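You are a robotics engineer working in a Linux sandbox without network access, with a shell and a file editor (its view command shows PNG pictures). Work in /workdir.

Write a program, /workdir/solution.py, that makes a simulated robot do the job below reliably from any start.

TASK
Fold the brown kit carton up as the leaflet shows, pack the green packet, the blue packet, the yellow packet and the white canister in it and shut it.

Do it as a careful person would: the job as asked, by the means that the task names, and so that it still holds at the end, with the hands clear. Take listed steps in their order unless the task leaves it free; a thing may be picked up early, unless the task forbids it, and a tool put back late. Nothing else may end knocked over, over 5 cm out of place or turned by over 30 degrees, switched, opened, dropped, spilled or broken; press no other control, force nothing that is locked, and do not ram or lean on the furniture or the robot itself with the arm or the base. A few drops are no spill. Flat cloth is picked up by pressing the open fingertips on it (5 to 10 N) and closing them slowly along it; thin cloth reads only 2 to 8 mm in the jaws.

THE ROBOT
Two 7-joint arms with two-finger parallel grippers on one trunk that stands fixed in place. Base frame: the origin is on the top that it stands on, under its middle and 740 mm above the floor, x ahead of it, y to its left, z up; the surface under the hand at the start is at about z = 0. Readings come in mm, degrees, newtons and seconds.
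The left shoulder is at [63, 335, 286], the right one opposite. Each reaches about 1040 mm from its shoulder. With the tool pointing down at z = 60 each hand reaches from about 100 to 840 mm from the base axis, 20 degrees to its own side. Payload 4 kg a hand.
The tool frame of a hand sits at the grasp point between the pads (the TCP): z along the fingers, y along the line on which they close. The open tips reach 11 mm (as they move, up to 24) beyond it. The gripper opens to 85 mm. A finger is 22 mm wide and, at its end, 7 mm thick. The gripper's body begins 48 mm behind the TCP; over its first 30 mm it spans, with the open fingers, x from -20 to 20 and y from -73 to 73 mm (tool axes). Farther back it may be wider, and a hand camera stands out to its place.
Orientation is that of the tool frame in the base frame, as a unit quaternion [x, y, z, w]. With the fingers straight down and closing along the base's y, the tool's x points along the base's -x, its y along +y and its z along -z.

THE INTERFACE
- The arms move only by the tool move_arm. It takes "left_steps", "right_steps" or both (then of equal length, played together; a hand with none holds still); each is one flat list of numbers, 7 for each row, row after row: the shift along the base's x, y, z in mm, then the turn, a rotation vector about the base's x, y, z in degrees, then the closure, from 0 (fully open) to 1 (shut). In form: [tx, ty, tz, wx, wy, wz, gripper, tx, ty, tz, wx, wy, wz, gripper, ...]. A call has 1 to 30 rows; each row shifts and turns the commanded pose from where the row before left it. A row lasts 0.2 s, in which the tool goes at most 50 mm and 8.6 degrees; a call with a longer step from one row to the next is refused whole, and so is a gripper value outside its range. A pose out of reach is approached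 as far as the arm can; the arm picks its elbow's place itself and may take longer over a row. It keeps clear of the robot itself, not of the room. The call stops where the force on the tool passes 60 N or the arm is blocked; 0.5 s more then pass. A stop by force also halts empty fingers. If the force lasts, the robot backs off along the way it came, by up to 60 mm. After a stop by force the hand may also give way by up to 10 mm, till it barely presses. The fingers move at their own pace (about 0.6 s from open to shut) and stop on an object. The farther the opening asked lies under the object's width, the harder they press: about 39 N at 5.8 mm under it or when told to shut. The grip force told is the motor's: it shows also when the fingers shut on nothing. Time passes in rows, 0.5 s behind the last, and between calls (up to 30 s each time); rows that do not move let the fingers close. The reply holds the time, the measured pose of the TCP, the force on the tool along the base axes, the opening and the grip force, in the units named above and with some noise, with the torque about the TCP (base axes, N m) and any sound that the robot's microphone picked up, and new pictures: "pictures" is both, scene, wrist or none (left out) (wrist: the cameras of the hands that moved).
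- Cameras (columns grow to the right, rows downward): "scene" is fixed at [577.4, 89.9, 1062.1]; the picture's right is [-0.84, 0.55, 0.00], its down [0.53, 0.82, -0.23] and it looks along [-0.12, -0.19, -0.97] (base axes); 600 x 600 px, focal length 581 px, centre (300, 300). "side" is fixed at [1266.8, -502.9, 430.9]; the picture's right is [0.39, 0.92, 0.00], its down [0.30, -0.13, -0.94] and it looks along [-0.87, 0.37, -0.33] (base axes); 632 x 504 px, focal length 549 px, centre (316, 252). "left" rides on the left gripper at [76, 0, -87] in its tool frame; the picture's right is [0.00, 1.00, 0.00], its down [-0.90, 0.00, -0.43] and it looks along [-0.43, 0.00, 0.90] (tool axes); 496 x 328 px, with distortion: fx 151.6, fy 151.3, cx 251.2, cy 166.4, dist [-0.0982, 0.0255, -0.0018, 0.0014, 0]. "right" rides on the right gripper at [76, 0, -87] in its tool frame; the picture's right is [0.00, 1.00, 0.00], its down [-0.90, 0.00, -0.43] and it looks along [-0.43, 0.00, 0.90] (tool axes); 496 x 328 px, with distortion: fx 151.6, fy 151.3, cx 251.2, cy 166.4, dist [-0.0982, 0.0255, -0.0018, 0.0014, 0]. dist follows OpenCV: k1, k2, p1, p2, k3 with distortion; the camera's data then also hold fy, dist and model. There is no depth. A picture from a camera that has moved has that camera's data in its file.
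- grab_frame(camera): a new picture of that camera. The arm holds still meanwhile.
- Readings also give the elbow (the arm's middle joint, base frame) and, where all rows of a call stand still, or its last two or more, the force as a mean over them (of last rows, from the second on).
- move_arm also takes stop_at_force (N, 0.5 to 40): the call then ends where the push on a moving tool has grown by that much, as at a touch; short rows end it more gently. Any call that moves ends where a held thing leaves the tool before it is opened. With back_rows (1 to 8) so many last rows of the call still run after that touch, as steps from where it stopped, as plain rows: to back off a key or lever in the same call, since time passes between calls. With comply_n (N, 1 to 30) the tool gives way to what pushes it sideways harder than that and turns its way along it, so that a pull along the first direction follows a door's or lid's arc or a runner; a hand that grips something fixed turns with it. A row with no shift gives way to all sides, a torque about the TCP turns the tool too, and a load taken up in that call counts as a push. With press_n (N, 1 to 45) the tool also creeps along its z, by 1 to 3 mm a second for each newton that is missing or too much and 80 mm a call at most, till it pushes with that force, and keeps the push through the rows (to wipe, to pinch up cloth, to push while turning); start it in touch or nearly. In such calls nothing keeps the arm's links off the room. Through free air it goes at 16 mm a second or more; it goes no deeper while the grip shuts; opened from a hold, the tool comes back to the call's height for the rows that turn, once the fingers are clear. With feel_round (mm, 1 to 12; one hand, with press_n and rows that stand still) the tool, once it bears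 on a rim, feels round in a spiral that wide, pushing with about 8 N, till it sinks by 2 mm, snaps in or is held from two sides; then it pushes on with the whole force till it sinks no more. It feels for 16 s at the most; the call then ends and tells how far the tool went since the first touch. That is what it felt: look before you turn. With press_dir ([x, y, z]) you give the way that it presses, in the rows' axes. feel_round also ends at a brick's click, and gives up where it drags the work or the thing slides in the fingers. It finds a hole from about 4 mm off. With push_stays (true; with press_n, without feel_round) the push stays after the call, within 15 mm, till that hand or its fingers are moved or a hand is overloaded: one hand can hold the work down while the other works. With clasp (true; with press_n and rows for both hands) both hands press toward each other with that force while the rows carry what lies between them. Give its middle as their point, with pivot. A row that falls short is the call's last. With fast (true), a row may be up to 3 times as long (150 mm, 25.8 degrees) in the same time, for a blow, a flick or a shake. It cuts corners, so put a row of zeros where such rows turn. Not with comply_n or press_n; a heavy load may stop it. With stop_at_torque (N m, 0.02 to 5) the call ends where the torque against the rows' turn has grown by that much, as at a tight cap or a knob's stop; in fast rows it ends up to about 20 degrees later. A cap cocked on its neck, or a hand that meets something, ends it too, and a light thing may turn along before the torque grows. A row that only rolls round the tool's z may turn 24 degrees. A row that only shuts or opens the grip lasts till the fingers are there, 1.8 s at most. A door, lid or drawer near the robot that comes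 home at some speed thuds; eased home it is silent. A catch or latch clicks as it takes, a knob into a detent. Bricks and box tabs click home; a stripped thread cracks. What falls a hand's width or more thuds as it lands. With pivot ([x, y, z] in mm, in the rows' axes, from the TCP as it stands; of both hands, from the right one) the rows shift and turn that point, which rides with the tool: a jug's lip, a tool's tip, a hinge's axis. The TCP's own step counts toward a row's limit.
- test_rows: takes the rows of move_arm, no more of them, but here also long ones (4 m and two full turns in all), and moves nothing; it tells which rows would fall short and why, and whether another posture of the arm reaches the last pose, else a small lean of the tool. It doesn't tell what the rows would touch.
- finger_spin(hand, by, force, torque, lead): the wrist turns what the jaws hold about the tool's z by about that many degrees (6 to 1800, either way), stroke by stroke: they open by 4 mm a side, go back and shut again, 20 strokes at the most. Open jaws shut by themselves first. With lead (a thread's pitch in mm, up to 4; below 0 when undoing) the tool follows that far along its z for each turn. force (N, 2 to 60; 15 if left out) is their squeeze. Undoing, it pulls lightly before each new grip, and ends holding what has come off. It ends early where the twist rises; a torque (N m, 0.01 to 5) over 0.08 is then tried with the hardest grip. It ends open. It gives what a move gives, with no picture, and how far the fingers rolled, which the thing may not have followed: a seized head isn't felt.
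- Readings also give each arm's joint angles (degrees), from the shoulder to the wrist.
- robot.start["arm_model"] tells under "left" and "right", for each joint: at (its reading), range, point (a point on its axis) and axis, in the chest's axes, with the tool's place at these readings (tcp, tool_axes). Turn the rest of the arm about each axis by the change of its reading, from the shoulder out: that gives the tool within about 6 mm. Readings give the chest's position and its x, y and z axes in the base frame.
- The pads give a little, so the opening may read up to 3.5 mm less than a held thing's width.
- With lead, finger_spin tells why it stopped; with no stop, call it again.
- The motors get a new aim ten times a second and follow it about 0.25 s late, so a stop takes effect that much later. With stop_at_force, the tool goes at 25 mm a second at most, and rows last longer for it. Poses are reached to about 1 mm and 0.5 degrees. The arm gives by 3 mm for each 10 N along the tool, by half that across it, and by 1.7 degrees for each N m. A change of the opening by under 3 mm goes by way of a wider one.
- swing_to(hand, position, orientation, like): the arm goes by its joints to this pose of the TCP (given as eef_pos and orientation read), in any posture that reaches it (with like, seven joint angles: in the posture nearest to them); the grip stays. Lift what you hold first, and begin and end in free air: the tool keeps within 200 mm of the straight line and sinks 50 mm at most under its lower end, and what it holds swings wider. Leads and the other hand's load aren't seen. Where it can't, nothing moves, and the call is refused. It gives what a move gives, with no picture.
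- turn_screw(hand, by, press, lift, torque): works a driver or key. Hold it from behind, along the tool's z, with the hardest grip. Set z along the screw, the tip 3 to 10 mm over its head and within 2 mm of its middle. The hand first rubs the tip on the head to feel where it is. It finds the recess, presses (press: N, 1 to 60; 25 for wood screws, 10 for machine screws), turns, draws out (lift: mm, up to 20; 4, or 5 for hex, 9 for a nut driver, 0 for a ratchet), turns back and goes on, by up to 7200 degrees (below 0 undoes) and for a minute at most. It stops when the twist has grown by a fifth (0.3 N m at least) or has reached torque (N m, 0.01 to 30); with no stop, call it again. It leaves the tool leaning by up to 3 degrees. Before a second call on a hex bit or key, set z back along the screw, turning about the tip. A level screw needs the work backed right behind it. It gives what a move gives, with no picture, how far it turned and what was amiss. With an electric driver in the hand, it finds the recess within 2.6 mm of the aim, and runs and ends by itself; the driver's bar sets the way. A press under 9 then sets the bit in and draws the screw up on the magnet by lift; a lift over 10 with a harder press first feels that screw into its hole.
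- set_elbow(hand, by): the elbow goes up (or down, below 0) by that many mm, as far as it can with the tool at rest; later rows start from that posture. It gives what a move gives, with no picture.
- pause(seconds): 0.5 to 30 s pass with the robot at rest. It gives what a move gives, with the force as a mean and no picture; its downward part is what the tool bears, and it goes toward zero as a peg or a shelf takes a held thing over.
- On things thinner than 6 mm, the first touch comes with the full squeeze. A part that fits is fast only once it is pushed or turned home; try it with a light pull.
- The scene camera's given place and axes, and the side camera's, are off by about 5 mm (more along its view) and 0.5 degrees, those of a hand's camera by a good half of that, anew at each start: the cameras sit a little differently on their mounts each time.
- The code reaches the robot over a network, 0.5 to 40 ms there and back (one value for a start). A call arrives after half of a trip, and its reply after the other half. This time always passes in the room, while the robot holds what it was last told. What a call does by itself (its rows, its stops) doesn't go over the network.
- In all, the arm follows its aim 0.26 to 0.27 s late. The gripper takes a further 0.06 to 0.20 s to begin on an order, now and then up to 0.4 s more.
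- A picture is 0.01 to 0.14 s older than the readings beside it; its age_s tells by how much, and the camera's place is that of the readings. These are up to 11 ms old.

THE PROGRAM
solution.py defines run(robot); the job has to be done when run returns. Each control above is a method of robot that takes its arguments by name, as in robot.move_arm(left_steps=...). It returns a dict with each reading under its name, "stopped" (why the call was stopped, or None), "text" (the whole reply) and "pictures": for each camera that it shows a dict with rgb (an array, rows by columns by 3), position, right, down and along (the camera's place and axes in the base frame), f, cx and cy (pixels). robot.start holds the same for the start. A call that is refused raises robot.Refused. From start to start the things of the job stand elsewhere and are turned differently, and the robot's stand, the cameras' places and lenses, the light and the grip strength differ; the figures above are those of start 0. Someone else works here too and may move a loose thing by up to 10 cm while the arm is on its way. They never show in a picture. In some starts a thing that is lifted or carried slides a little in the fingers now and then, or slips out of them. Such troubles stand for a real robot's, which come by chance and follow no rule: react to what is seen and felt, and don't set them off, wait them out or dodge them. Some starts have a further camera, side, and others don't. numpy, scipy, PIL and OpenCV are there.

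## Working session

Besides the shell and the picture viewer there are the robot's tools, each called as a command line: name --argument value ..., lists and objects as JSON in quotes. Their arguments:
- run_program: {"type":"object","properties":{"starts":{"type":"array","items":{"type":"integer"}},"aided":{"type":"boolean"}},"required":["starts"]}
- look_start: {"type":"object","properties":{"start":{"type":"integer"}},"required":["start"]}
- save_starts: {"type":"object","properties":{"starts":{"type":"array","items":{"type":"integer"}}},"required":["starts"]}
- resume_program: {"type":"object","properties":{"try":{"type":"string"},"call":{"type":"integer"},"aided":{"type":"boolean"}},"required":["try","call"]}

Start 0 reads:
time_s: 0.0
left_eef_pos: [368.9, 74.6, 328.6]
left_orientation: [0.0, 1.0, 0.0, 0.001]
left_force: [0.3, 1.0, 0.3]
left_wrist_torque: [0.02, 0.02, 0.02]
left_grip_width: 85.2
left_gripper_force: 0.0
left_joint angles: [28.2, 13.3, -14.5, 87.7, 3.5, 79.4, 137.0]
left_elbow: [147.9, 289.9, 694.0]
right_eef_pos: [469.9, -273.5, 270.3]
right_orientation: [0.001, 1.0, 0.0, 0.001]
right_force: [-0.4, 0.2, -0.2]
right_wrist_torque: [0.01, -0.01, 0.01]
right_grip_width: 85.2
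right_gripper_force: 0.0
right_joint angles: [-39.0, 39.8, -82.4, 92.5, 39.8, 83.1, 133.2]
right_elbow: [260.2, -507.3, 613.8]
chest position: [-0.1, -0.0, 285.9]
chest axes: [[1.0, 0.0, 0.0], [0.0, 1.0, 0.0], [0.0, 0.0, 1.0]]
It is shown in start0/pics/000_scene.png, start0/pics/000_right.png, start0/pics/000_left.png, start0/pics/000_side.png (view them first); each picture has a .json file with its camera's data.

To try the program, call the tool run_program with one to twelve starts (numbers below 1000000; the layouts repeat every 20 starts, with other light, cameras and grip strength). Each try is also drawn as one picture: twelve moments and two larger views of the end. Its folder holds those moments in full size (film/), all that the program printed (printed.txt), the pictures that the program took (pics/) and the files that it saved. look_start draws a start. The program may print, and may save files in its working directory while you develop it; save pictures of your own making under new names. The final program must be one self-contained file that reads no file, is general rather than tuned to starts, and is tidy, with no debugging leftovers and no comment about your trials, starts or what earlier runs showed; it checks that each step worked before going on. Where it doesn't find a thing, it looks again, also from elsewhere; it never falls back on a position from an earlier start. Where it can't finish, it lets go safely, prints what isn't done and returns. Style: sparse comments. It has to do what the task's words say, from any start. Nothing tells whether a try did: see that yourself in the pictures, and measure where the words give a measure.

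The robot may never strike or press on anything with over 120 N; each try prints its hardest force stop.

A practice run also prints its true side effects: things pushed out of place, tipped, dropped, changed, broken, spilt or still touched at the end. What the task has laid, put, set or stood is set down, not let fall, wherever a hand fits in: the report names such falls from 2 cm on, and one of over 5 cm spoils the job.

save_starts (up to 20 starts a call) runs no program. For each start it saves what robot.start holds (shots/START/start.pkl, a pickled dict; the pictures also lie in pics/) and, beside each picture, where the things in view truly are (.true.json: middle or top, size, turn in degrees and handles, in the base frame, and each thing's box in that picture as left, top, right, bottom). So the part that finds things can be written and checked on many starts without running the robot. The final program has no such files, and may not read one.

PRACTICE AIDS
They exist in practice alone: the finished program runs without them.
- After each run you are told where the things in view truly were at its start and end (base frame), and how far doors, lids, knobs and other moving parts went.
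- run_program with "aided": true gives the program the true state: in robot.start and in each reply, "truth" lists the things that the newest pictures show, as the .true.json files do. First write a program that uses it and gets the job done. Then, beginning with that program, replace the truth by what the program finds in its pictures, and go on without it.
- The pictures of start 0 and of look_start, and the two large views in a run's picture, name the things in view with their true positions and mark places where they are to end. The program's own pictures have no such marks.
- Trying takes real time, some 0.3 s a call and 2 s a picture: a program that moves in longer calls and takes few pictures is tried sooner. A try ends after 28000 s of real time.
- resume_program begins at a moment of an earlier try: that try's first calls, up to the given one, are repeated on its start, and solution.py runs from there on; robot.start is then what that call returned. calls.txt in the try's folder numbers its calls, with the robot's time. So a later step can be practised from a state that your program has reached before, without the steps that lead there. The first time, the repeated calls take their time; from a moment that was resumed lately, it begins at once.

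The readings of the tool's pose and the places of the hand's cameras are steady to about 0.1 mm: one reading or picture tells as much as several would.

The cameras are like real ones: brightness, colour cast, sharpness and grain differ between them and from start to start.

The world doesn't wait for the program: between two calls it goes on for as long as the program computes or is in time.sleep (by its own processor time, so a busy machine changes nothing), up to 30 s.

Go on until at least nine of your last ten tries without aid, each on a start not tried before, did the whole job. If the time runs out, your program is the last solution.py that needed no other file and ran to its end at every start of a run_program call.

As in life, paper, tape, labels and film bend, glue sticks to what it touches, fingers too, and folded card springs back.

```bash
cd /workdir; ls -laR . | head -50; cat start0/pics/*.json; nproc; free -g; python3 -V; pip list 2>/dev/null | head -80
```

```text
.:
total 16
drwxr-xr-x  4 agent agent 4096 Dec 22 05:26 .
drwxr-xr-x 22 root  root  4096 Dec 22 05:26 ..
drwxr-xr-x  2 agent agent 4096 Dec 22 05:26 pics
drwxr-xr-x  3 agent agent 4096 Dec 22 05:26 start0

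./pics:
total 8
drwxr-xr-x 2 agent agent 4096 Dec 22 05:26 .
drwxr-xr-x 4 agent agent 4096 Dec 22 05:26 ..

./start0:
total 12
drwxr-xr-x 3 agent agent 4096 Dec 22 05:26 .
drwxr-xr-x 4 agent agent 4096 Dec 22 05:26 ..
drwxr-xr-x 2 agent agent 4096 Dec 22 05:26 pics

./start0/pics:
total 1268
drwxr-xr-x 2 agent agent   4096 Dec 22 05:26 .
drwxr-xr-x 3 agent agent   4096 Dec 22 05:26 ..
-rw-r--r-- 1 agent agent    272 Jan  1  1970 000_left.json
-rw-r--r-- 1 agent agent 220604 Jan  1  1970 000_left.png
-rw-r--r-- 1 agent agent    273 Jan  1  1970 000_right.json
-rw-r--r-- 1 agent agent 222015 Jan  1  1970 000_right.png
-rw-r--r-- 1 agent agent    194 Jan  1  1970 000_scene.json
-rw-r--r-- 1 agent agent 421524 Jan  1  1970 000_scene.png
-rw-r--r-- 1 agent agent    192 Jan  1  1970 000_side.json
-rw-r--r-- 1 agent agent 403126 Jan  1  1970 000_side.png
{"position": [293.2, 73.6, 415.6], "right": [0.0006, 1.0, -0.0001], "down": [0.9017, -0.0005, 0.4324], "along": [0.4324, -0.0004, -0.9017], "f": 151.6, "cx": 251.2, "cy": 166.4, "fy": 151.3, "dist": [-0.0982, 0.0255, -0.0018, 0.0014, 0], "model": "radial", "age_s": 0.028}{"position": [394.2, -273.9, 356.9], "right": [0.0016, 1.0, 0.0004], "down": [0.9017, -0.0015, 0.4324], "along": [0.4324, -0.0004, -0.9017], "f": 151.6, "cx": 251.2, "cy": 166.4, "fy": 151.3, "dist": [-0.0982, 0.0255, -0.0018, 0.0014, 0], "model": "radial", "age_s": 0.044}{"position": [577.4, 89.9, 1062.1], "right": [-0.8369, 0.5473, 0.0], "down": [0.533, 0.8151, -0.2269], "along": [-0.1242, -0.1899, -0.9739], "f": 581.4, "cx": 300.0, "cy": 300.0, "age_s": 0.074}{"position": [1266.8, -502.9, 430.9], "right": [0.3873, 0.922, 0.0], "down": [0.3043, -0.1278, -0.944], "along": [-0.8703, 0.3656, -0.33], "f": 548.7, "cx": 316.0, "cy": 252.0, "age_s": 0.098}2
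               total        used        free      shared  buff/cache   available
Mem:               3           0           3           0           0           3
Swap:              0           0           0
Python 3.13.15
```

View /workdir/start0/pics/000_scene.png

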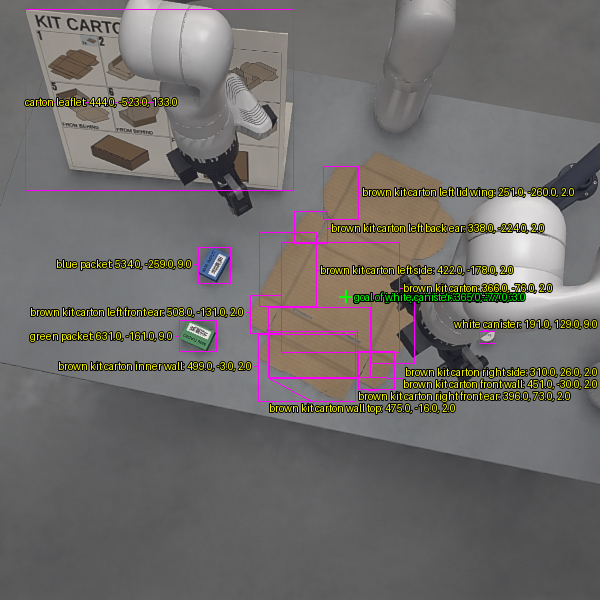

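View /workdir/start0/pics/000_right.png

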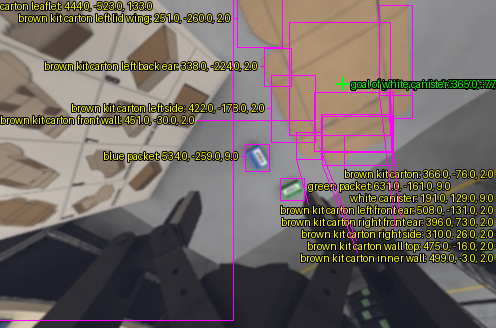

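View /workdir/start0/pics/000_left.png

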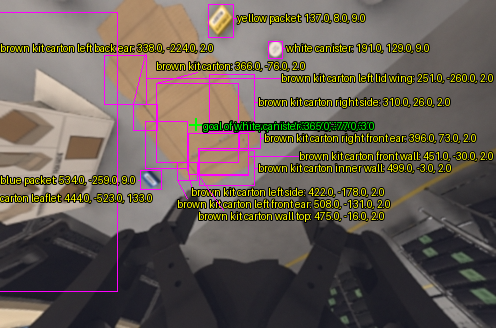

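View /workdir/start0/pics/000_side.png

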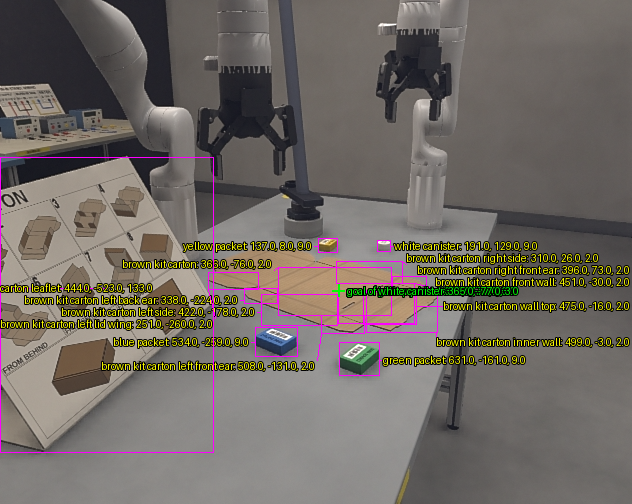

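save_starts --starts '[0,1,2,3,4,5,6,7,8,9,10,11,12,13,14,15,16,17,18,19]'

```text
shots/0: start.pkl, pics/000_scene.true.json, pics/000_right.true.json, pics/000_left.true.json, pics/000_side.true.json
shots/1: start.pkl, pics/000_scene.true.json, pics/000_right.true.json, pics/000_left.true.json, pics/000_side.true.json
shots/2: start.pkl, pics/000_scene.true.json, pics/000_right.true.json, pics/000_left.true.json, pics/000_side.true.json
shots/3: start.pkl, pics/000_scene.true.json, pics/000_right.true.json, pics/000_left.true.json, pics/000_side.true.json
shots/4: start.pkl, pics/000_scene.true.json, pics/000_right.true.json, pics/000_left.true.json, pics/000_side.true.json
shots/5: start.pkl, pics/000_scene.true.json, pics/000_right.true.json, pics/000_left.true.json, pics/000_side.true.json
shots/6: start.pkl, pics/000_scene.true.json, pics/000_right.true.json, pics/000_left.true.json, pics/000_side.true.json
shots/7: start.pkl, pics/000_scene.true.json, pics/000_right.true.json, pics/000_left.true.json, pics/000_side.true.json
shots/8: start.pkl, pics/000_scene.true.json, pics/000_right.true.json, pics/000_left.true.json, pics/000_side.true.json
shots/9: start.pkl, pics/000_scene.true.json, pics/000_right.true.json, pics/000_left.true.json, pics/000_side.true.json
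shots/10: start.pkl, pics/000_scene.true.json, pics/000_right.true.json, pics/000_left.true.json, pics/000_side.true.json
shots/11: start.pkl, pics/000_scene.true.json, pics/000_right.true.json, pics/000_left.true.json, pics/000_side.true.json
shots/12: start.pkl, pics/000_scene.true.json, pics/000_right.true.json, pics/000_left.true.json, pics/000_side.true.json
shots/13: start.pkl, pics/000_scene.true.json, pics/000_right.true.json, pics/000_left.true.json, pics/000_side.true.json
shots/14: start.pkl, pics/000_scene.true.json, pics/000_right.true.json, pics/000_left.true.json, pics/000_side.true.json
shots/15: start.pkl, pics/000_scene.true.json, pics/000_right.true.json, pics/000_left.true.json, pics/000_side.true.json
shots/16: start.pkl, pics/000_scene.true.json, pics/000_right.true.json, pics/000_left.true.json, pics/000_side.true.json
shots/17: start.pkl, pics/000_scene.true.json, pics/000_right.true.json, pics/000_left.true.json, pics/000_side.true.json
shots/18: start.pkl, pics/000_scene.true.json, pics/000_right.true.json, pics/000_left.true.json, pics/000_side.true.json
shots/19: start.pkl, pics/000_scene.true.json, pics/000_right.true.json, pics/000_left.true.json, pics/000_side.true.json
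```

```bash
cd /workdir; ls shots/0 shots/0/pics; cat shots/0/pics/000_scene.true.json; echo; python3 -c "
import pickle
d=pickle.load(open('shots/0/start.pkl','rb'))
for k,v in d.items():
    if k=='pictures':
        for c,p in v.items(): print(c,{a:(b if a!='rgb' else b.shape) for a,b in p.items()})
    else: print(k,':',v)
"; python3 -c "import cv2,scipy,numpy,PIL;print(cv2.__version__,scipy.__version__,numpy.__version__,PIL.__version__)"; python3 -c "import matplotlib; print(matplotlib.__version__)"; python3 -c "import mujoco"
```

```text
shots/0:
pics
start.pkl

shots/0/pics:
000_left.json
000_left.png
000_left.true.json
000_right.json
000_right.png
000_right.true.json
000_scene.json
000_scene.png
000_scene.true.json
000_side.json
000_side.png
000_side.true.json
{"time_s": 0.0, "things": [{"name": "brown kit carton", "centre": [366.0, -76.0, 2.0], "size": [183.0, 143.0, 3.0], "yaw": 119.0, "tilt": 0, "foot_top_z": [0.0, 3.0], "box": [281, 242, 399, 352]}, {"name": "green packet", "centre": [631.0, -161.0, 9.0], "size": [54.0, 38.0, 18.0], "yaw": -58.0, "tilt": 0, "foot_top_z": [0.0, 18.0], "box": [179, 320, 216, 351]}, {"name": "brown kit carton inside", "top": [365.0, -77.0, 3.0], "size": [156.0, 106.0], "yaw": 119.0}, {"name": "blue packet", "centre": [534.0, -259.0, 9.0], "size": [54.0, 38.0, 18.0], "yaw": -150.0, "tilt": 0, "foot_top_z": [0.0, 18.0], "box": [198, 247, 230, 283]}, {"name": "yellow packet", "centre": [137.0, 8.0, 9.0], "size": [45.0, 30.0, 18.0], "yaw": -48.0, "tilt": 0, "foot_top_z": [0.0, 18.0]}, {"name": "white canister", "centre": [191.0, 129.0, 9.0], "size": [30.0, 30.0, 18.0], "yaw": -45.0, "tilt": 0, "foot_top_z": [0.0, 18.0], "box": [479, 331, 495, 343]}, {"name": "brown kit carton left side", "centre": [422.0, -178.0, 2.0], "moves": "turns",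 "axis": [-0.88, -0.48, 0.0], "pivot": [410.0, -156.0, 2.0], "now": 0.0, "shut_open": [90.0, 0.0], "box": [259, 232, 316, 306]}, {"name": "brown kit carton left back ear", "centre": [338.0, -224.0, 2.0], "handles": [[315.0, -225.0, 2.0]], "moves": "turns", "axis": [-0.48, 0.88, 0.0], "pivot": [363.0, -211.0, 2.0], "now": 0.0, "shut_open": [90.0, 0.0], "box": [294, 211, 327, 243]}, {"name": "brown kit carton left front ear", "centre": [508.0, -131.0, 2.0], "handles": [[523.0, -111.0, 2.0]], "moves": "turns", "axis": [0.48, -0.88, 0.0], "pivot": [482.0, -145.0, 2.0], "now": -0.0, "shut_open": [90.0, 0.0], "box": [250, 295, 281, 333]}, {"name": "carton leaflet", "centre": [444.0, -523.0, 133.0], "size": [420.0, 193.0, 265.0], "yaw": 140.0, "tilt": 0, "foot_top_z": [0.0, 265.0], "box": [25, 9, 293, 190]}, {"name": "brown kit carton right front ear", "centre": [396.0, 73.0, 2.0], "handles": [[418.0, 80.0, 2.0]], "moves": "turns", "axis": [0.48, -0.88, 0.0], "pivot": [370.0, 59.0, 2.0], "now": -0.0, "shut_open": [90.0, 0.0], "box": [358, 351, 394, 389]}, {"name": "brown kit carton right side", "centre": [310.0, 26.0, 2.0], "moves": "turns", "axis": [0.88, 0.48, 0.0], "pivot": [322.0, 4.0, 2.0], "now": 0.0, "shut_open": [90.0, 0.0], "box": [371, 294, 414, 363]}, {"name": "brown kit carton left lid wing", "centre": [251.0, -260.0, 2.0], "handles": [[248.0, -279.0, 2.0]], "moves": "turns", "axis": [-0.88, -0.48, 0.0], "pivot": [244.0, -243.0, 2.0], "now": 0.0, "shut_open": [90.0, 0.0], "box": [323, 166, 358, 219]}, {"name": "brown kit carton front wall", "centre": [451.0, -30.0, 2.0], "moves": "turns", "axis": [0.48, -0.88, 0.0], "pivot": [429.0, -41.0, 2.0], "now": -0.0, "shut_open": [90.0, 0.0], "box": [268, 307, 370, 377]}, {"name": "brown kit carton wall top", "centre": [475.0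, -16.0, 2.0], "moves": "turns", "axis": [0.48, -0.88, 0.0], "pivot": [472.0, -18.0, 2.0], "now": -0.0, "shut_open": [90.0, 0.0], "box": [269, 331, 357, 378]}, {"name": "brown kit carton inner wall", "centre": [499.0, -3.0, 2.0], "handles": [[513.0, 5.0, 2.0]], "moves": "turns", "axis": [0.48, -0.88, 0.0], "pivot": [478.0, -15.0, 2.0], "now": -0.0, "shut_open": [90.0, 0.0], "box": [258, 334, 355, 401]}]}
stopped : None
text : time_s: 0.0
left_eef_pos: [368.9, 74.6, 328.6]
left_orientation: [0.0, 1.0, 0.0, 0.001]
left_force: [0.3, 1.0, 0.3]
left_wrist_torque: [0.02, 0.02, 0.02]
left_grip_width: 85.2
left_gripper_force: 0.0
left_joint angles: [28.2, 13.3, -14.5, 87.7, 3.5, 79.4, 137.0]
left_elbow: [147.9, 289.9, 694.0]
right_eef_pos: [469.9, -273.5, 270.3]
right_orientation: [0.001, 1.0, 0.0, 0.001]
right_force: [-0.4, 0.2, -0.2]
right_wrist_torque: [0.01, -0.01, 0.01]
right_grip_width: 85.2
right_gripper_force: 0.0
right_joint angles: [-39.0, 39.8, -82.4, 92.5, 39.8, 83.1, 133.2]
right_elbow: [260.2, -507.3, 613.8]
chest position: [-0.1, -0.0, 285.9]
chest axes: [[1.0, 0.0, 0.0], [0.0, 1.0, 0.0], [0.0, 0.0, 1.0]]
time_s : 0.0
left_eef_pos : [368.9, 74.6, 328.6]
left_orientation : [0.0, 1.0, 0.0, 0.001]
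left_force : [0.3, 1.0, 0.3]
left_wrist_torque : [0.02, 0.02, 0.02]
left_grip_width : 85.2
left_gripper_force : 0.0
left_joint angles : [28.2, 13.3, -14.5, 87.7, 3.5, 79.4, 137.0]
left_elbow : [147.9, 289.9, 694.0]
right_eef_pos : [469.9, -273.5, 270.3]
right_orientation : [0.001, 1.0, 0.0, 0.001]
right_force : [-0.4, 0.2, -0.2]
right_wrist_torque : [0.01, -0.01, 0.01]
right_grip_width : 85.2
right_gripper_force : 0.0
right_joint angles : [-39.0, 39.8, -82.4, 92.5, 39.8, 83.1, 133.2]
right_elbow : [260.2, -507.3, 613.8]
chest position : [-0.1, -0.0, 285.9]
chest axes : [[1.0, 0.0, 0.0], [0.0, 1.0, 0.0], [0.0, 0.0, 1.0]]
scene {'position': array([ 577.4,   89.9, 1062.1]), 'right': array([-0.8369,  0.5473,  0.    ]), 'down': array([ 0.533 ,  0.8151, -0.2269]), 'along': array([-0.1242, -0.1899, -0.9739]), 'f': 581.4, 'cx': 300.0, 'cy': 300.0, 'age_s': 0.074, 'rgb': (600, 600, 3)}
right {'position': array([ 394.2, -273.9,  356.9]), 'right': array([1.6e-03, 1.0e+00, 4.0e-04]), 'down': array([ 0.9017, -0.0015,  0.4324]), 'along': array([ 4.324e-01, -4.000e-04, -9.017e-01]), 'f': 151.6, 'cx': 251.2, 'cy': 166.4, 'fy': 151.3, 'dist': array([-0.0982,  0.0255, -0.0018,  0.0014,  0.    ]), 'model': 'radial', 'age_s': 0.044, 'rgb': (328, 496, 3)}
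left {'position': array([293.2,  73.6, 415.6]), 'right': array([ 6.e-04,  1.e+00, -1.e-04]), 'down': array([ 9.017e-01, -5.000e-04,  4.324e-01]), 'along': array([ 4.324e-01, -4.000e-04, -9.017e-01]), 'f': 151.6, 'cx': 251.2, 'cy': 166.4, 'fy': 151.3, 'dist': array([-0.0982,  0.0255, -0.0018,  0.0014,  0.    ]), 'model': 'radial', 'age_s': 0.028, 'rgb': (328, 496, 3)}
side {'position': array([1266.8, -502.9,  430.9]), 'right': array([0.3873, 0.922 , 0.    ]), 'down': array([ 0.3043, -0.1278, -0.944 ]), 'along': array([-0.8703,  0.3656, -0.33  ]), 'f': 548.7, 'cx': 316.0, 'cy': 252.0, 'age_s': 0.098, 'rgb': (504, 632, 3)}
arm_model : {'left': {'at': [28.18, 13.34, -14.53, 87.68, 3.46, 79.37, 137.01], 'range': [[-175.0, 175.0], [-126.0, 126.0], [-175.0, 175.0], [2.0, 145.0], [-175.0, 175.0], [-117.0, 117.0], [-175.0, 175.0]], 'point': [[60.0, 330.0, -128.3], [62.5, 334.7, 0.0], [108.3, 317.4, 204.7], [146.9, 289.8, 409.8], [292.5, 145.5, 371.9], [368.6, 74.4, 352.4], [368.7, 74.4, 185.0]], 'axis': [[0.0, 0.0, -1.0], [0.4722, 0.8815, 0.0], [0.2034, -0.109, 0.973], [0.6723, 0.738, -0.0579], [0.7195, -0.6698, -0.1838], [0.6816, 0.7318, 0.0014], [0.0014, 0.0006, -1.0]], 'slides': [False, False, False, False, False, False, False], 'tcp': [369.0, 74.5, 42.9], 'tool_axes': [[-1.0, -0.0004, -0.0014], [-0.0004, 1.0, 0.0006], [0.0014, 0.0006, -1.0]]}, 'right': {'at': [-38.98, 39.85, -82.35, 92.47, 39.79, 83.13, 133.22], 'range': [[-175.0, 175.0], [-126.0, 126.0], [-175.0, 175.0], [2.0, 145.0], [-175.0, 175.0], [-117.0, 117.0], [-175.0, 175.0]], 'point': [[60.0, -330.0, -128.3], [56.6, -334.2, 0.0], [157.4, -423.9, 161.6], [258.9, -505.0, 327.1], [397.6, -350.7, 306.5], [469.6, -274.0, 294.0], [469.7, -273.7, 126.6]], 'axis': [[0.0, 0.0, 1.0], [0.6291, 0.7773, 0.0], [-0.4981, 0.4031,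 -0.7677], [-0.5078, 0.5821, 0.6351], [-0.6808, -0.7229, 0.1182], [-0.728, 0.6856, -0.0005], [-0.0013, -0.0007, 1.0]], 'slides': [False, False, False, False, False, False, False], 'tcp': [469.9, -273.6, -15.5], 'tool_axes': [[-1.0, 0.0011, -0.0013], [0.0011, 1.0, 0.0007], [0.0013, 0.0007, -1.0]]}}
4.12.0 1.16.1 2.3.5 12.3.0Traceback (most recent call last):
  File "<string>", line 1, in <module>
    import matplotlib; print(matplotlib.__version__)
    ^^^^^^^^^^^^^^^^^
ModuleNotFoundError: No module named 'matplotlib'
```

View /workdir/shots/0/pics/000_scene.png

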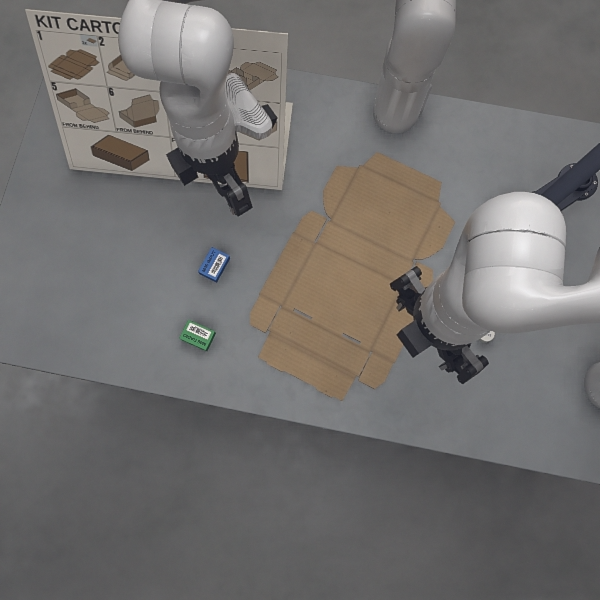

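```bash
cd /workdir; mkdir -p tmp; cat > tmp/mont.py <<'E'
import cv2,numpy as np,sys
def mont(files,out,cols,scale=1.0,labels=None):
    ims=[cv2.imread(f) if isinstance(f,str) else f for f in files]
    ims=[cv2.resize(i,None,fx=scale,fy=scale,interpolation=cv2.INTER_AREA if scale<1 else cv2.INTER_CUBIC) for i in ims]
    h=max(i.shape[0] for i in ims);w=max(i.shape[1] for i in ims)
    rows=(len(ims)+cols-1)//cols
    M=np.zeros((rows*h,cols*w,3),np.uint8)
    for k,i in enumerate(ims):
        r,c=divmod(k,cols); M[r*h:r*h+i.shape[0],c*w:c*w+i.shape[1]]=i
        cv2.putText(M,str(labels[k] if labels else k),(c*w+3,r*h+15),0,0.5,(0,255,255),1)
    cv2.imwrite(out,M)
if __name__=='__main__':
    mont(sys.argv[4:],sys.argv[1],int(sys.argv[2]),float(sys.argv[3]))
E
python3 tmp/mont.py tmp/m.png 5 0.6 $(for i in $(seq 0 19); do echo shots/$i/pics/000_scene.png; done)
python3 - <<'E'
import json,glob,pickle
for s in range(20):
    T={}
    for f in glob.glob(f'shots/{s}/pics/*.true.json'):
        for t in json.load(open(f))['things']: T[t['name']]=t
    d=pickle.load(open(f'shots/{s}/start.pkl','rb'))
    print(s,list(d['pictures']), 'L',d['left_eef_pos'],'R',d['right_eef_pos'],'chest',d['chest position'])
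    print('   ',' | '.join(f"{n.replace('brown kit ','')} {[int(x) for x in T[n]['centre']]} {[int(x) for x in T[n]['size']]} {int(T[n]['yaw'])}" for n in sorted(T) if 'size' in T[n] and 'centre' in T[n]))
E
```

```text
0 ['scene', 'right', 'left', 'side'] L [368.9, 74.6, 328.6] R [469.9, -273.5, 270.3] chest [-0.1, -0.0, 285.9]
    blue packet [534, -259, 9] [54, 38, 18] -150 | carton [366, -76, 2] [183, 143, 3] 119 | carton leaflet [444, -523, 133] [420, 193, 265] 140 | green packet [631, -161, 9] [54, 38, 18] -58 | white canister [191, 129, 9] [30, 30, 18] -45 | yellow packet [137, 8, 9] [45, 30, 18] -48
1 ['scene', 'right', 'left', 'side'] L [521.1, 154.6, 233.8] R [460.0, -289.7, 296.6] chest [-0.1, -0.1, 285.9]
    blue packet [413, -251, 9] [54, 38, 18] 84 | carton [340, -9, 2] [183, 143, 3] 149 | carton leaflet [424, -530, 133] [420, 193, 265] 145 | green packet [499, -160, 9] [54, 38, 18] 100 | white canister [66, 56, 9] [30, 30, 18] 82 | yellow packet [169, 115, 9] [45, 30, 18] 28
2 ['scene', 'right', 'left', 'side'] L [542.2, 38.0, 317.5] R [483.6, -436.1, 306.4] chest [0.0, -0.1, 285.5]
    blue packet [507, -225, 9] [54, 38, 18] 122 | carton [309, -87, 2] [183, 143, 3] 148 | carton leaflet [411, -635, 133] [420, 193, 265] 141 | green packet [452, -313, 9] [54, 38, 18] -57 | white canister [46, 105, 9] [30, 30, 18] 161 | yellow packet [103, -10, 9] [45, 30, 18] 89
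3 ['scene', 'right', 'left', 'side'] L [540.3, -56.8, 302.0] R [207.0, -781.3, 267.5] chest [-0.1, -0.1, 285.7]
    blue packet [169, -624, 9] [54, 38, 18] 34 | carton [258, -338, 2] [183, 143, 3] 62 | carton leaflet [-7, -706, 133] [420, 193, 265] 93 | green packet [325, -636, 9] [54, 38, 18] -26 | white canister [308, -170, 9] [30, 30, 18] -74 | yellow packet [324, -75, 9] [45, 30, 18] -63
4 ['scene', 'right', 'left', 'side'] L [371.8, -57.7, 329.4] R [422.2, -622.6, 257.3] chest [0.1, 0.1, 285.9]
    blue packet [176, -436, 9] [54, 38, 18] -70 | carton [237, -229, 2] [183, 143, 3] 59 | green packet [311, -458, 9] [54, 38, 18] -121 | white canister [273, 42, 9] [30, 30, 18] 87 | yellow packet [297, -19, 9] [45, 30, 18] 155
5 ['scene', 'right', 'left', 'side'] L [445.6, 113.0, 249.6] R [483.8, -247.6, 251.4] chest [0.1, 0.1, 285.8]
    blue packet [517, -229, 9] [54, 38, 18] 106 | carton [388, -31, 2] [183, 143, 3] 125 | carton leaflet [493, -473, 133] [420, 193, 265] 145 | green packet [617, -205, 9] [54, 38, 18] -68 | white canister [260, 126, 9] [30, 30, 18] 79 | yellow packet [218, 76, 9] [45, 30, 18] 153
6 ['scene', 'right', 'left', 'side'] L [433.5, 153.3, 312.3] R [433.7, -152.9, 321.5] chest [-0.1, 0.2, 285.7]
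    blue packet [533, -280, 9] [54, 38, 18] -40 | carton [297, 15, 2] [183, 143, 3] 109 | carton leaflet [406, -489, 133] [420, 193, 265] 140 | green packet [456, -156, 9] [54, 38, 18] -123 | white canister [53, 113, 9] [30, 30, 18] -24 | yellow packet [183, 273, 9] [45, 30, 18] 96
7 ['scene', 'right', 'left', 'side'] L [424.4, 177.0, 263.4] R [440.4, -132.5, 265.7] chest [-0.1, -0.0, 285.5]
    blue packet [426, -195, 9] [54, 38, 18] 167 | carton [297, 30, 2] [183, 143, 3] 99 | green packet [519, -215, 9] [54, 38, 18] 43 | white canister [162, 194, 9] [30, 30, 18] 119 | yellow packet [24, 166, 9] [45, 30, 18] -107
8 ['scene', 'right', 'left', 'side'] L [536.5, 86.4, 338.4] R [465.6, -341.5, 285.7] chest [0.0, 0.1, 285.8]
    blue packet [491, -235, 9] [54, 38, 18] 179 | carton [346, -87, 2] [183, 143, 3] 154 | carton leaflet [478, -550, 133] [420, 193, 265] 151 | green packet [596, -289, 9] [54, 38, 18] -178 | white canister [236, 234, 9] [30, 30, 18] 126 | yellow packet [187, 56, 9] [45, 30, 18] -107
9 ['scene', 'right', 'left', 'side'] L [542.4, -33.9, 325.5] R [381.0, -509.6, 312.5] chest [-0.0, 0.0, 285.8]
    blue packet [336, -653, 9] [54, 38, 18] -40 | carton [360, -290, 2] [183, 143, 3] 54 | green packet [288, -477, 9] [54, 38, 18] 46 | white canister [326, -39, 9] [30, 30, 18] 170 | yellow packet [392, -20, 9] [45, 30, 18] -35
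10 ['scene', 'right', 'left', 'side'] L [441.8, 127.1, 315.2] R [538.3, -274.5, 255.3] chest [0.1, -0.1, 285.6]
    blue packet [295, 233, 9] [54, 38, 18] -148 | carton [252, -12, 2] [183, 143, 3] -96 | carton leaflet [488, 373, 133] [420, 193, 265] -80 | green packet [184, 211, 9] [54, 38, 18] -64 | white canister [256, -218, 9] [30, 30, 18] 127 | yellow packet [165, -237, 9] [45, 30, 18] -78
11 ['scene', 'right', 'left', 'side'] L [418.9, 189.5, 309.9] R [440.1, -132.9, 335.9] chest [-0.0, -0.1, 285.9]
    blue packet [221, 277, 9] [54, 38, 18] 52 | carton [223, 7, 2] [183, 143, 3] -86 | carton leaflet [437, 409, 133] [420, 193, 265] -81 | green packet [125, 209, 9] [54, 38, 18] -167 | white canister [338, -179, 9] [30, 30, 18] -158 | yellow packet [151, -233, 9] [45, 30, 18] -96
12 ['scene', 'right', 'left', 'side'] L [507.0, 196.2, 235.2] R [412.2, -203.6, 339.4] chest [-0.1, -0.1, 285.7]
    blue packet [621, -289, 9] [54, 38, 18] 44 | carton [335, -37, 2] [183, 143, 3] 104 | green packet [568, -134, 9] [54, 38, 18] 37 | white canister [179, 245, 9] [30, 30, 18] -37 | yellow packet [241, 208, 9] [45, 30, 18] 68
13 ['scene', 'right', 'left', 'side'] L [438.7, 136.6, 277.1] R [450.1, -304.9, 327.3] chest [0.1, 0.1, 285.8]
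    blue packet [369, -232, 9] [54, 38, 18] 8 | carton [252, -54, 2] [183, 143, 3] 138 | carton leaflet [294, -560, 133] [420, 193, 265] 147 | green packet [448, -158, 9] [54, 38, 18] 150 | white canister [41, 124, 9] [30, 30, 18] 159 | yellow packet [150, 125, 9] [45, 30, 18] -68
14 ['scene', 'right', 'left', 'side'] L [446.7, 109.3, 255.4] R [437.5, -322.5, 303.2] chest [0.1, 0.2, 285.5]
    blue packet [641, -100, 9] [54, 38, 18] -75 | carton [400, -47, 2] [183, 143, 3] 136 | carton leaflet [500, -474, 133] [420, 193, 265] 147 | green packet [517, -229, 9] [54, 38, 18] -139 | white canister [158, -12, 9] [30, 30, 18] -52 | yellow packet [206, 100, 9] [45, 30, 18] -24
15 ['scene', 'right', 'left', 'side'] L [452.2, 83.4, 336.2] R [430.0, -332.9, 276.1] chest [-0.0, 0.1, 285.8]
    blue packet [481, -187, 9] [54, 38, 18] 171 | carton [239, -58, 2] [183, 143, 3] 114 | carton leaflet [317, -525, 133] [420, 193, 265] 135 | green packet [384, -219, 9] [54, 38, 18] 151 | white canister [116, 140, 9] [30, 30, 18] -48 | yellow packet [72, 70, 9] [45, 30, 18] -3
16 ['scene', 'right', 'left', 'side'] L [457.0, 47.8, 245.7] R [431.3, -330.6, 262.9] chest [-0.1, 0.0, 286.0]
    blue packet [534, -268, 9] [54, 38, 18] -32 | carton [303, -81, 2] [183, 143, 3] 99 | carton leaflet [377, -514, 133] [420, 193, 265] 146 | green packet [385, -257, 9] [54, 38, 18] 14 | white canister [39, 81, 9] [30, 30, 18] -114 | yellow packet [206, 107, 9] [45, 30, 18] 170
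17 ['scene', 'right', 'left', 'side'] L [376.2, -4.5, 274.4] R [438.9, -590.9, 339.5] chest [0.2, -0.0, 285.8]
    blue packet [299, -514, 9] [54, 38, 18] 91 | carton [269, -285, 2] [183, 143, 3] 93 | green packet [212, -477, 9] [54, 38, 18] -148 | white canister [232, -64, 9] [30, 30, 18] -151 | yellow packet [242, 63, 9] [45, 30, 18] -104
18 ['scene', 'right', 'left', 'side'] L [438.5, 138.7, 334.7] R [489.6, -236.2, 292.4] chest [-0.1, -0.1, 285.9]
    blue packet [603, -136, 9] [54, 38, 18] -126 | carton [407, -48, 2] [183, 143, 3] 129 | green packet [557, -217, 9] [54, 38, 18] 176 | white canister [191, 183, 9] [30, 30, 18] 89 | yellow packet [189, 29, 9] [45, 30, 18] -33
19 ['scene', 'right', 'left', 'side'] L [447.8, 307.7, 284.9] R [430.2, -162.7, 286.5] chest [0.0, -0.0, 286.1]
    blue packet [429, -265, 9] [54, 38, 18] 14 | carton [243, 40, 2] [183, 143, 3] 99 | carton leaflet [363, -499, 133] [420, 193, 265] 147 | green packet [574, -141, 9] [54, 38, 18] 48 | white canister [207, 295, 9] [30, 30, 18] -145 | yellow packet [131, 224, 9] [45, 30, 18] -128
```

View /workdir/tmp/m.png

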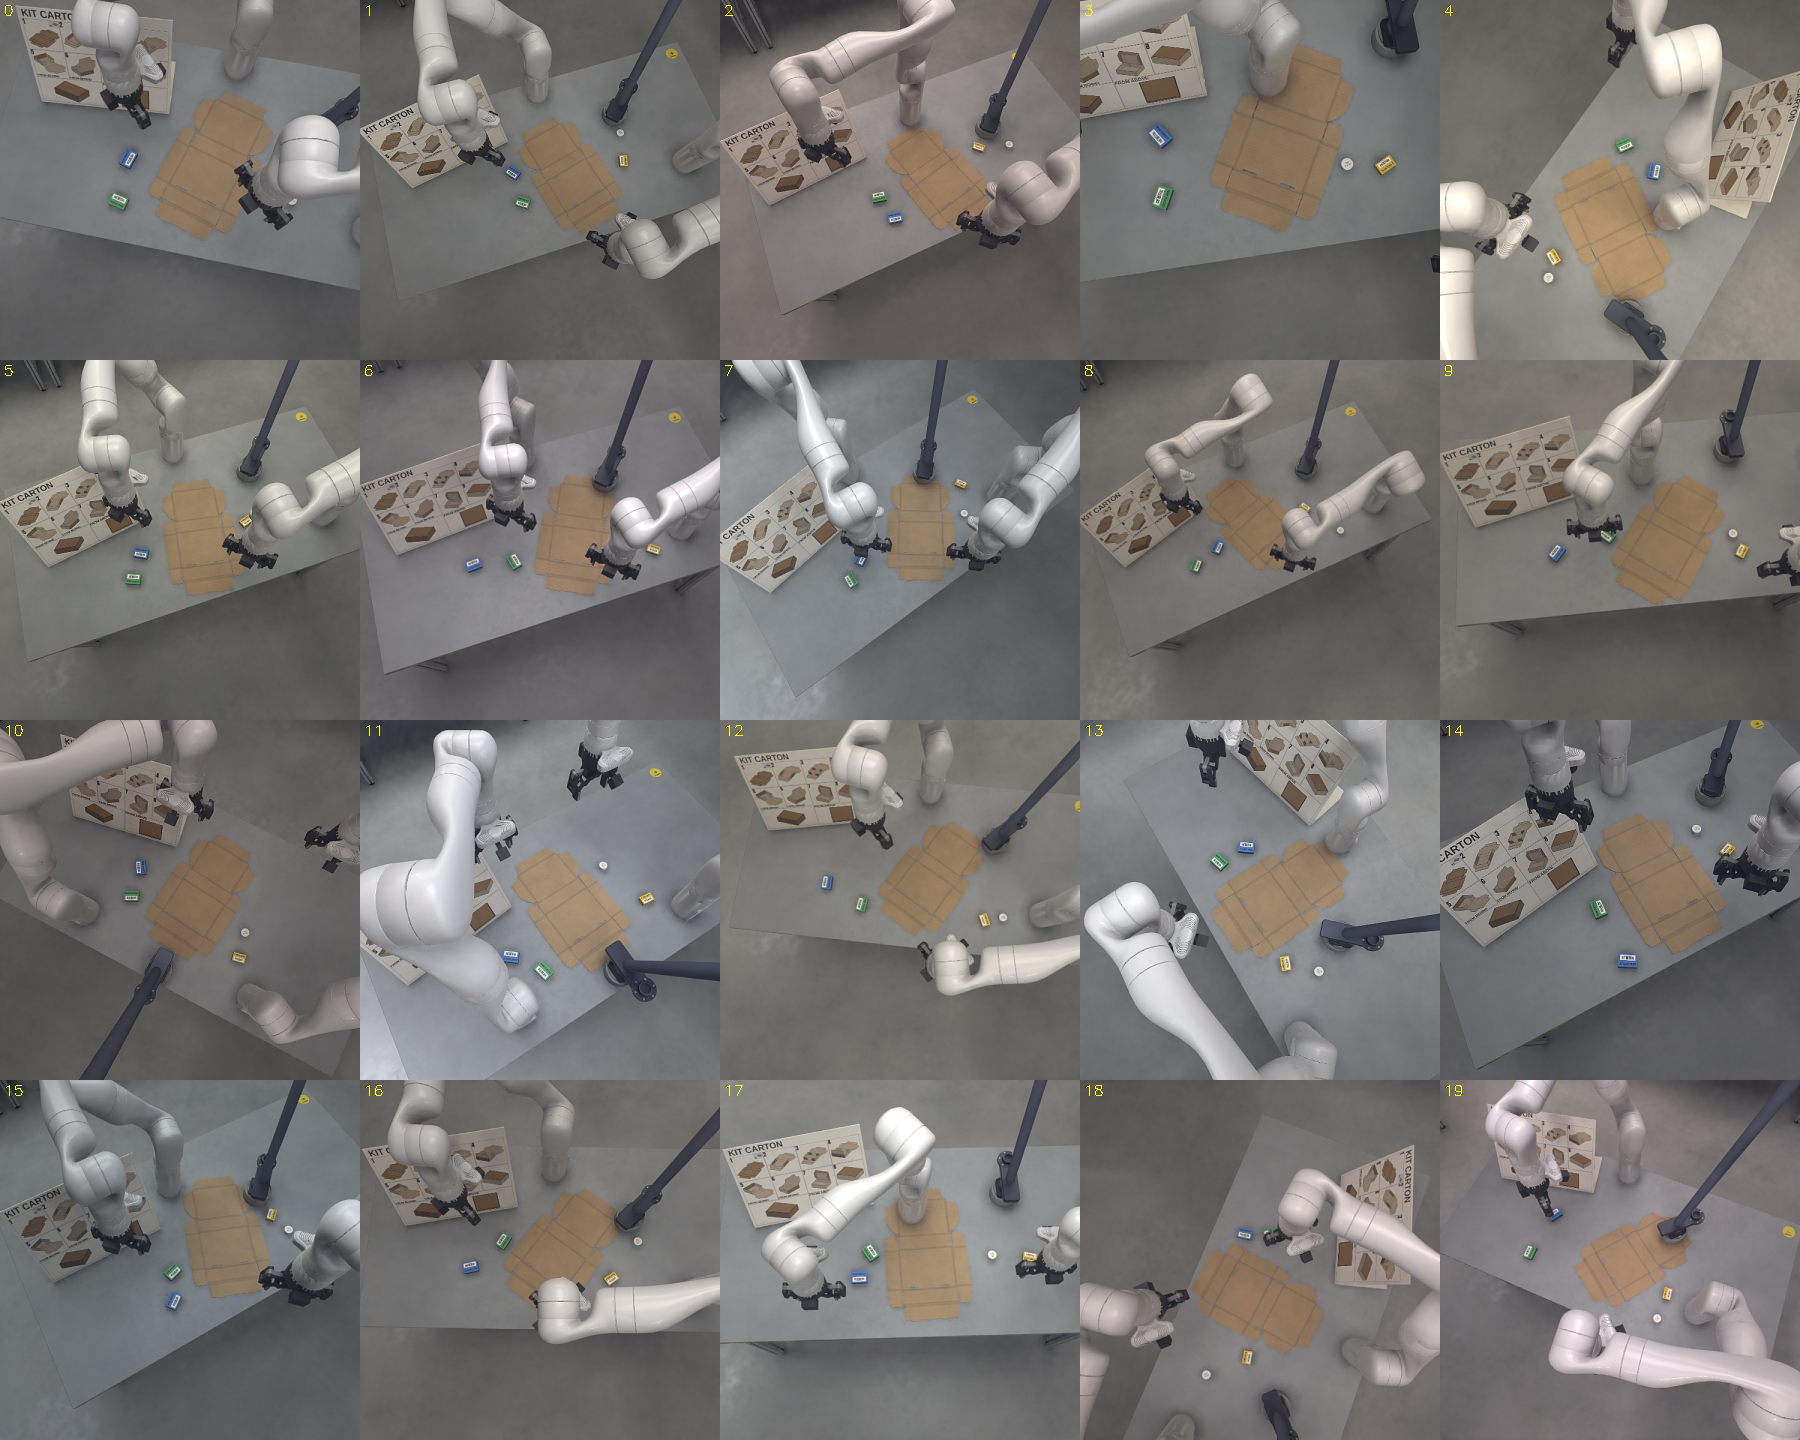

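```bash
cd /workdir; python3 tmp/mont.py tmp/m.png 4 0.7 $(for i in $(seq 0 19); do echo shots/$i/pics/000_side.png; done)
```

```text
(no output)
```

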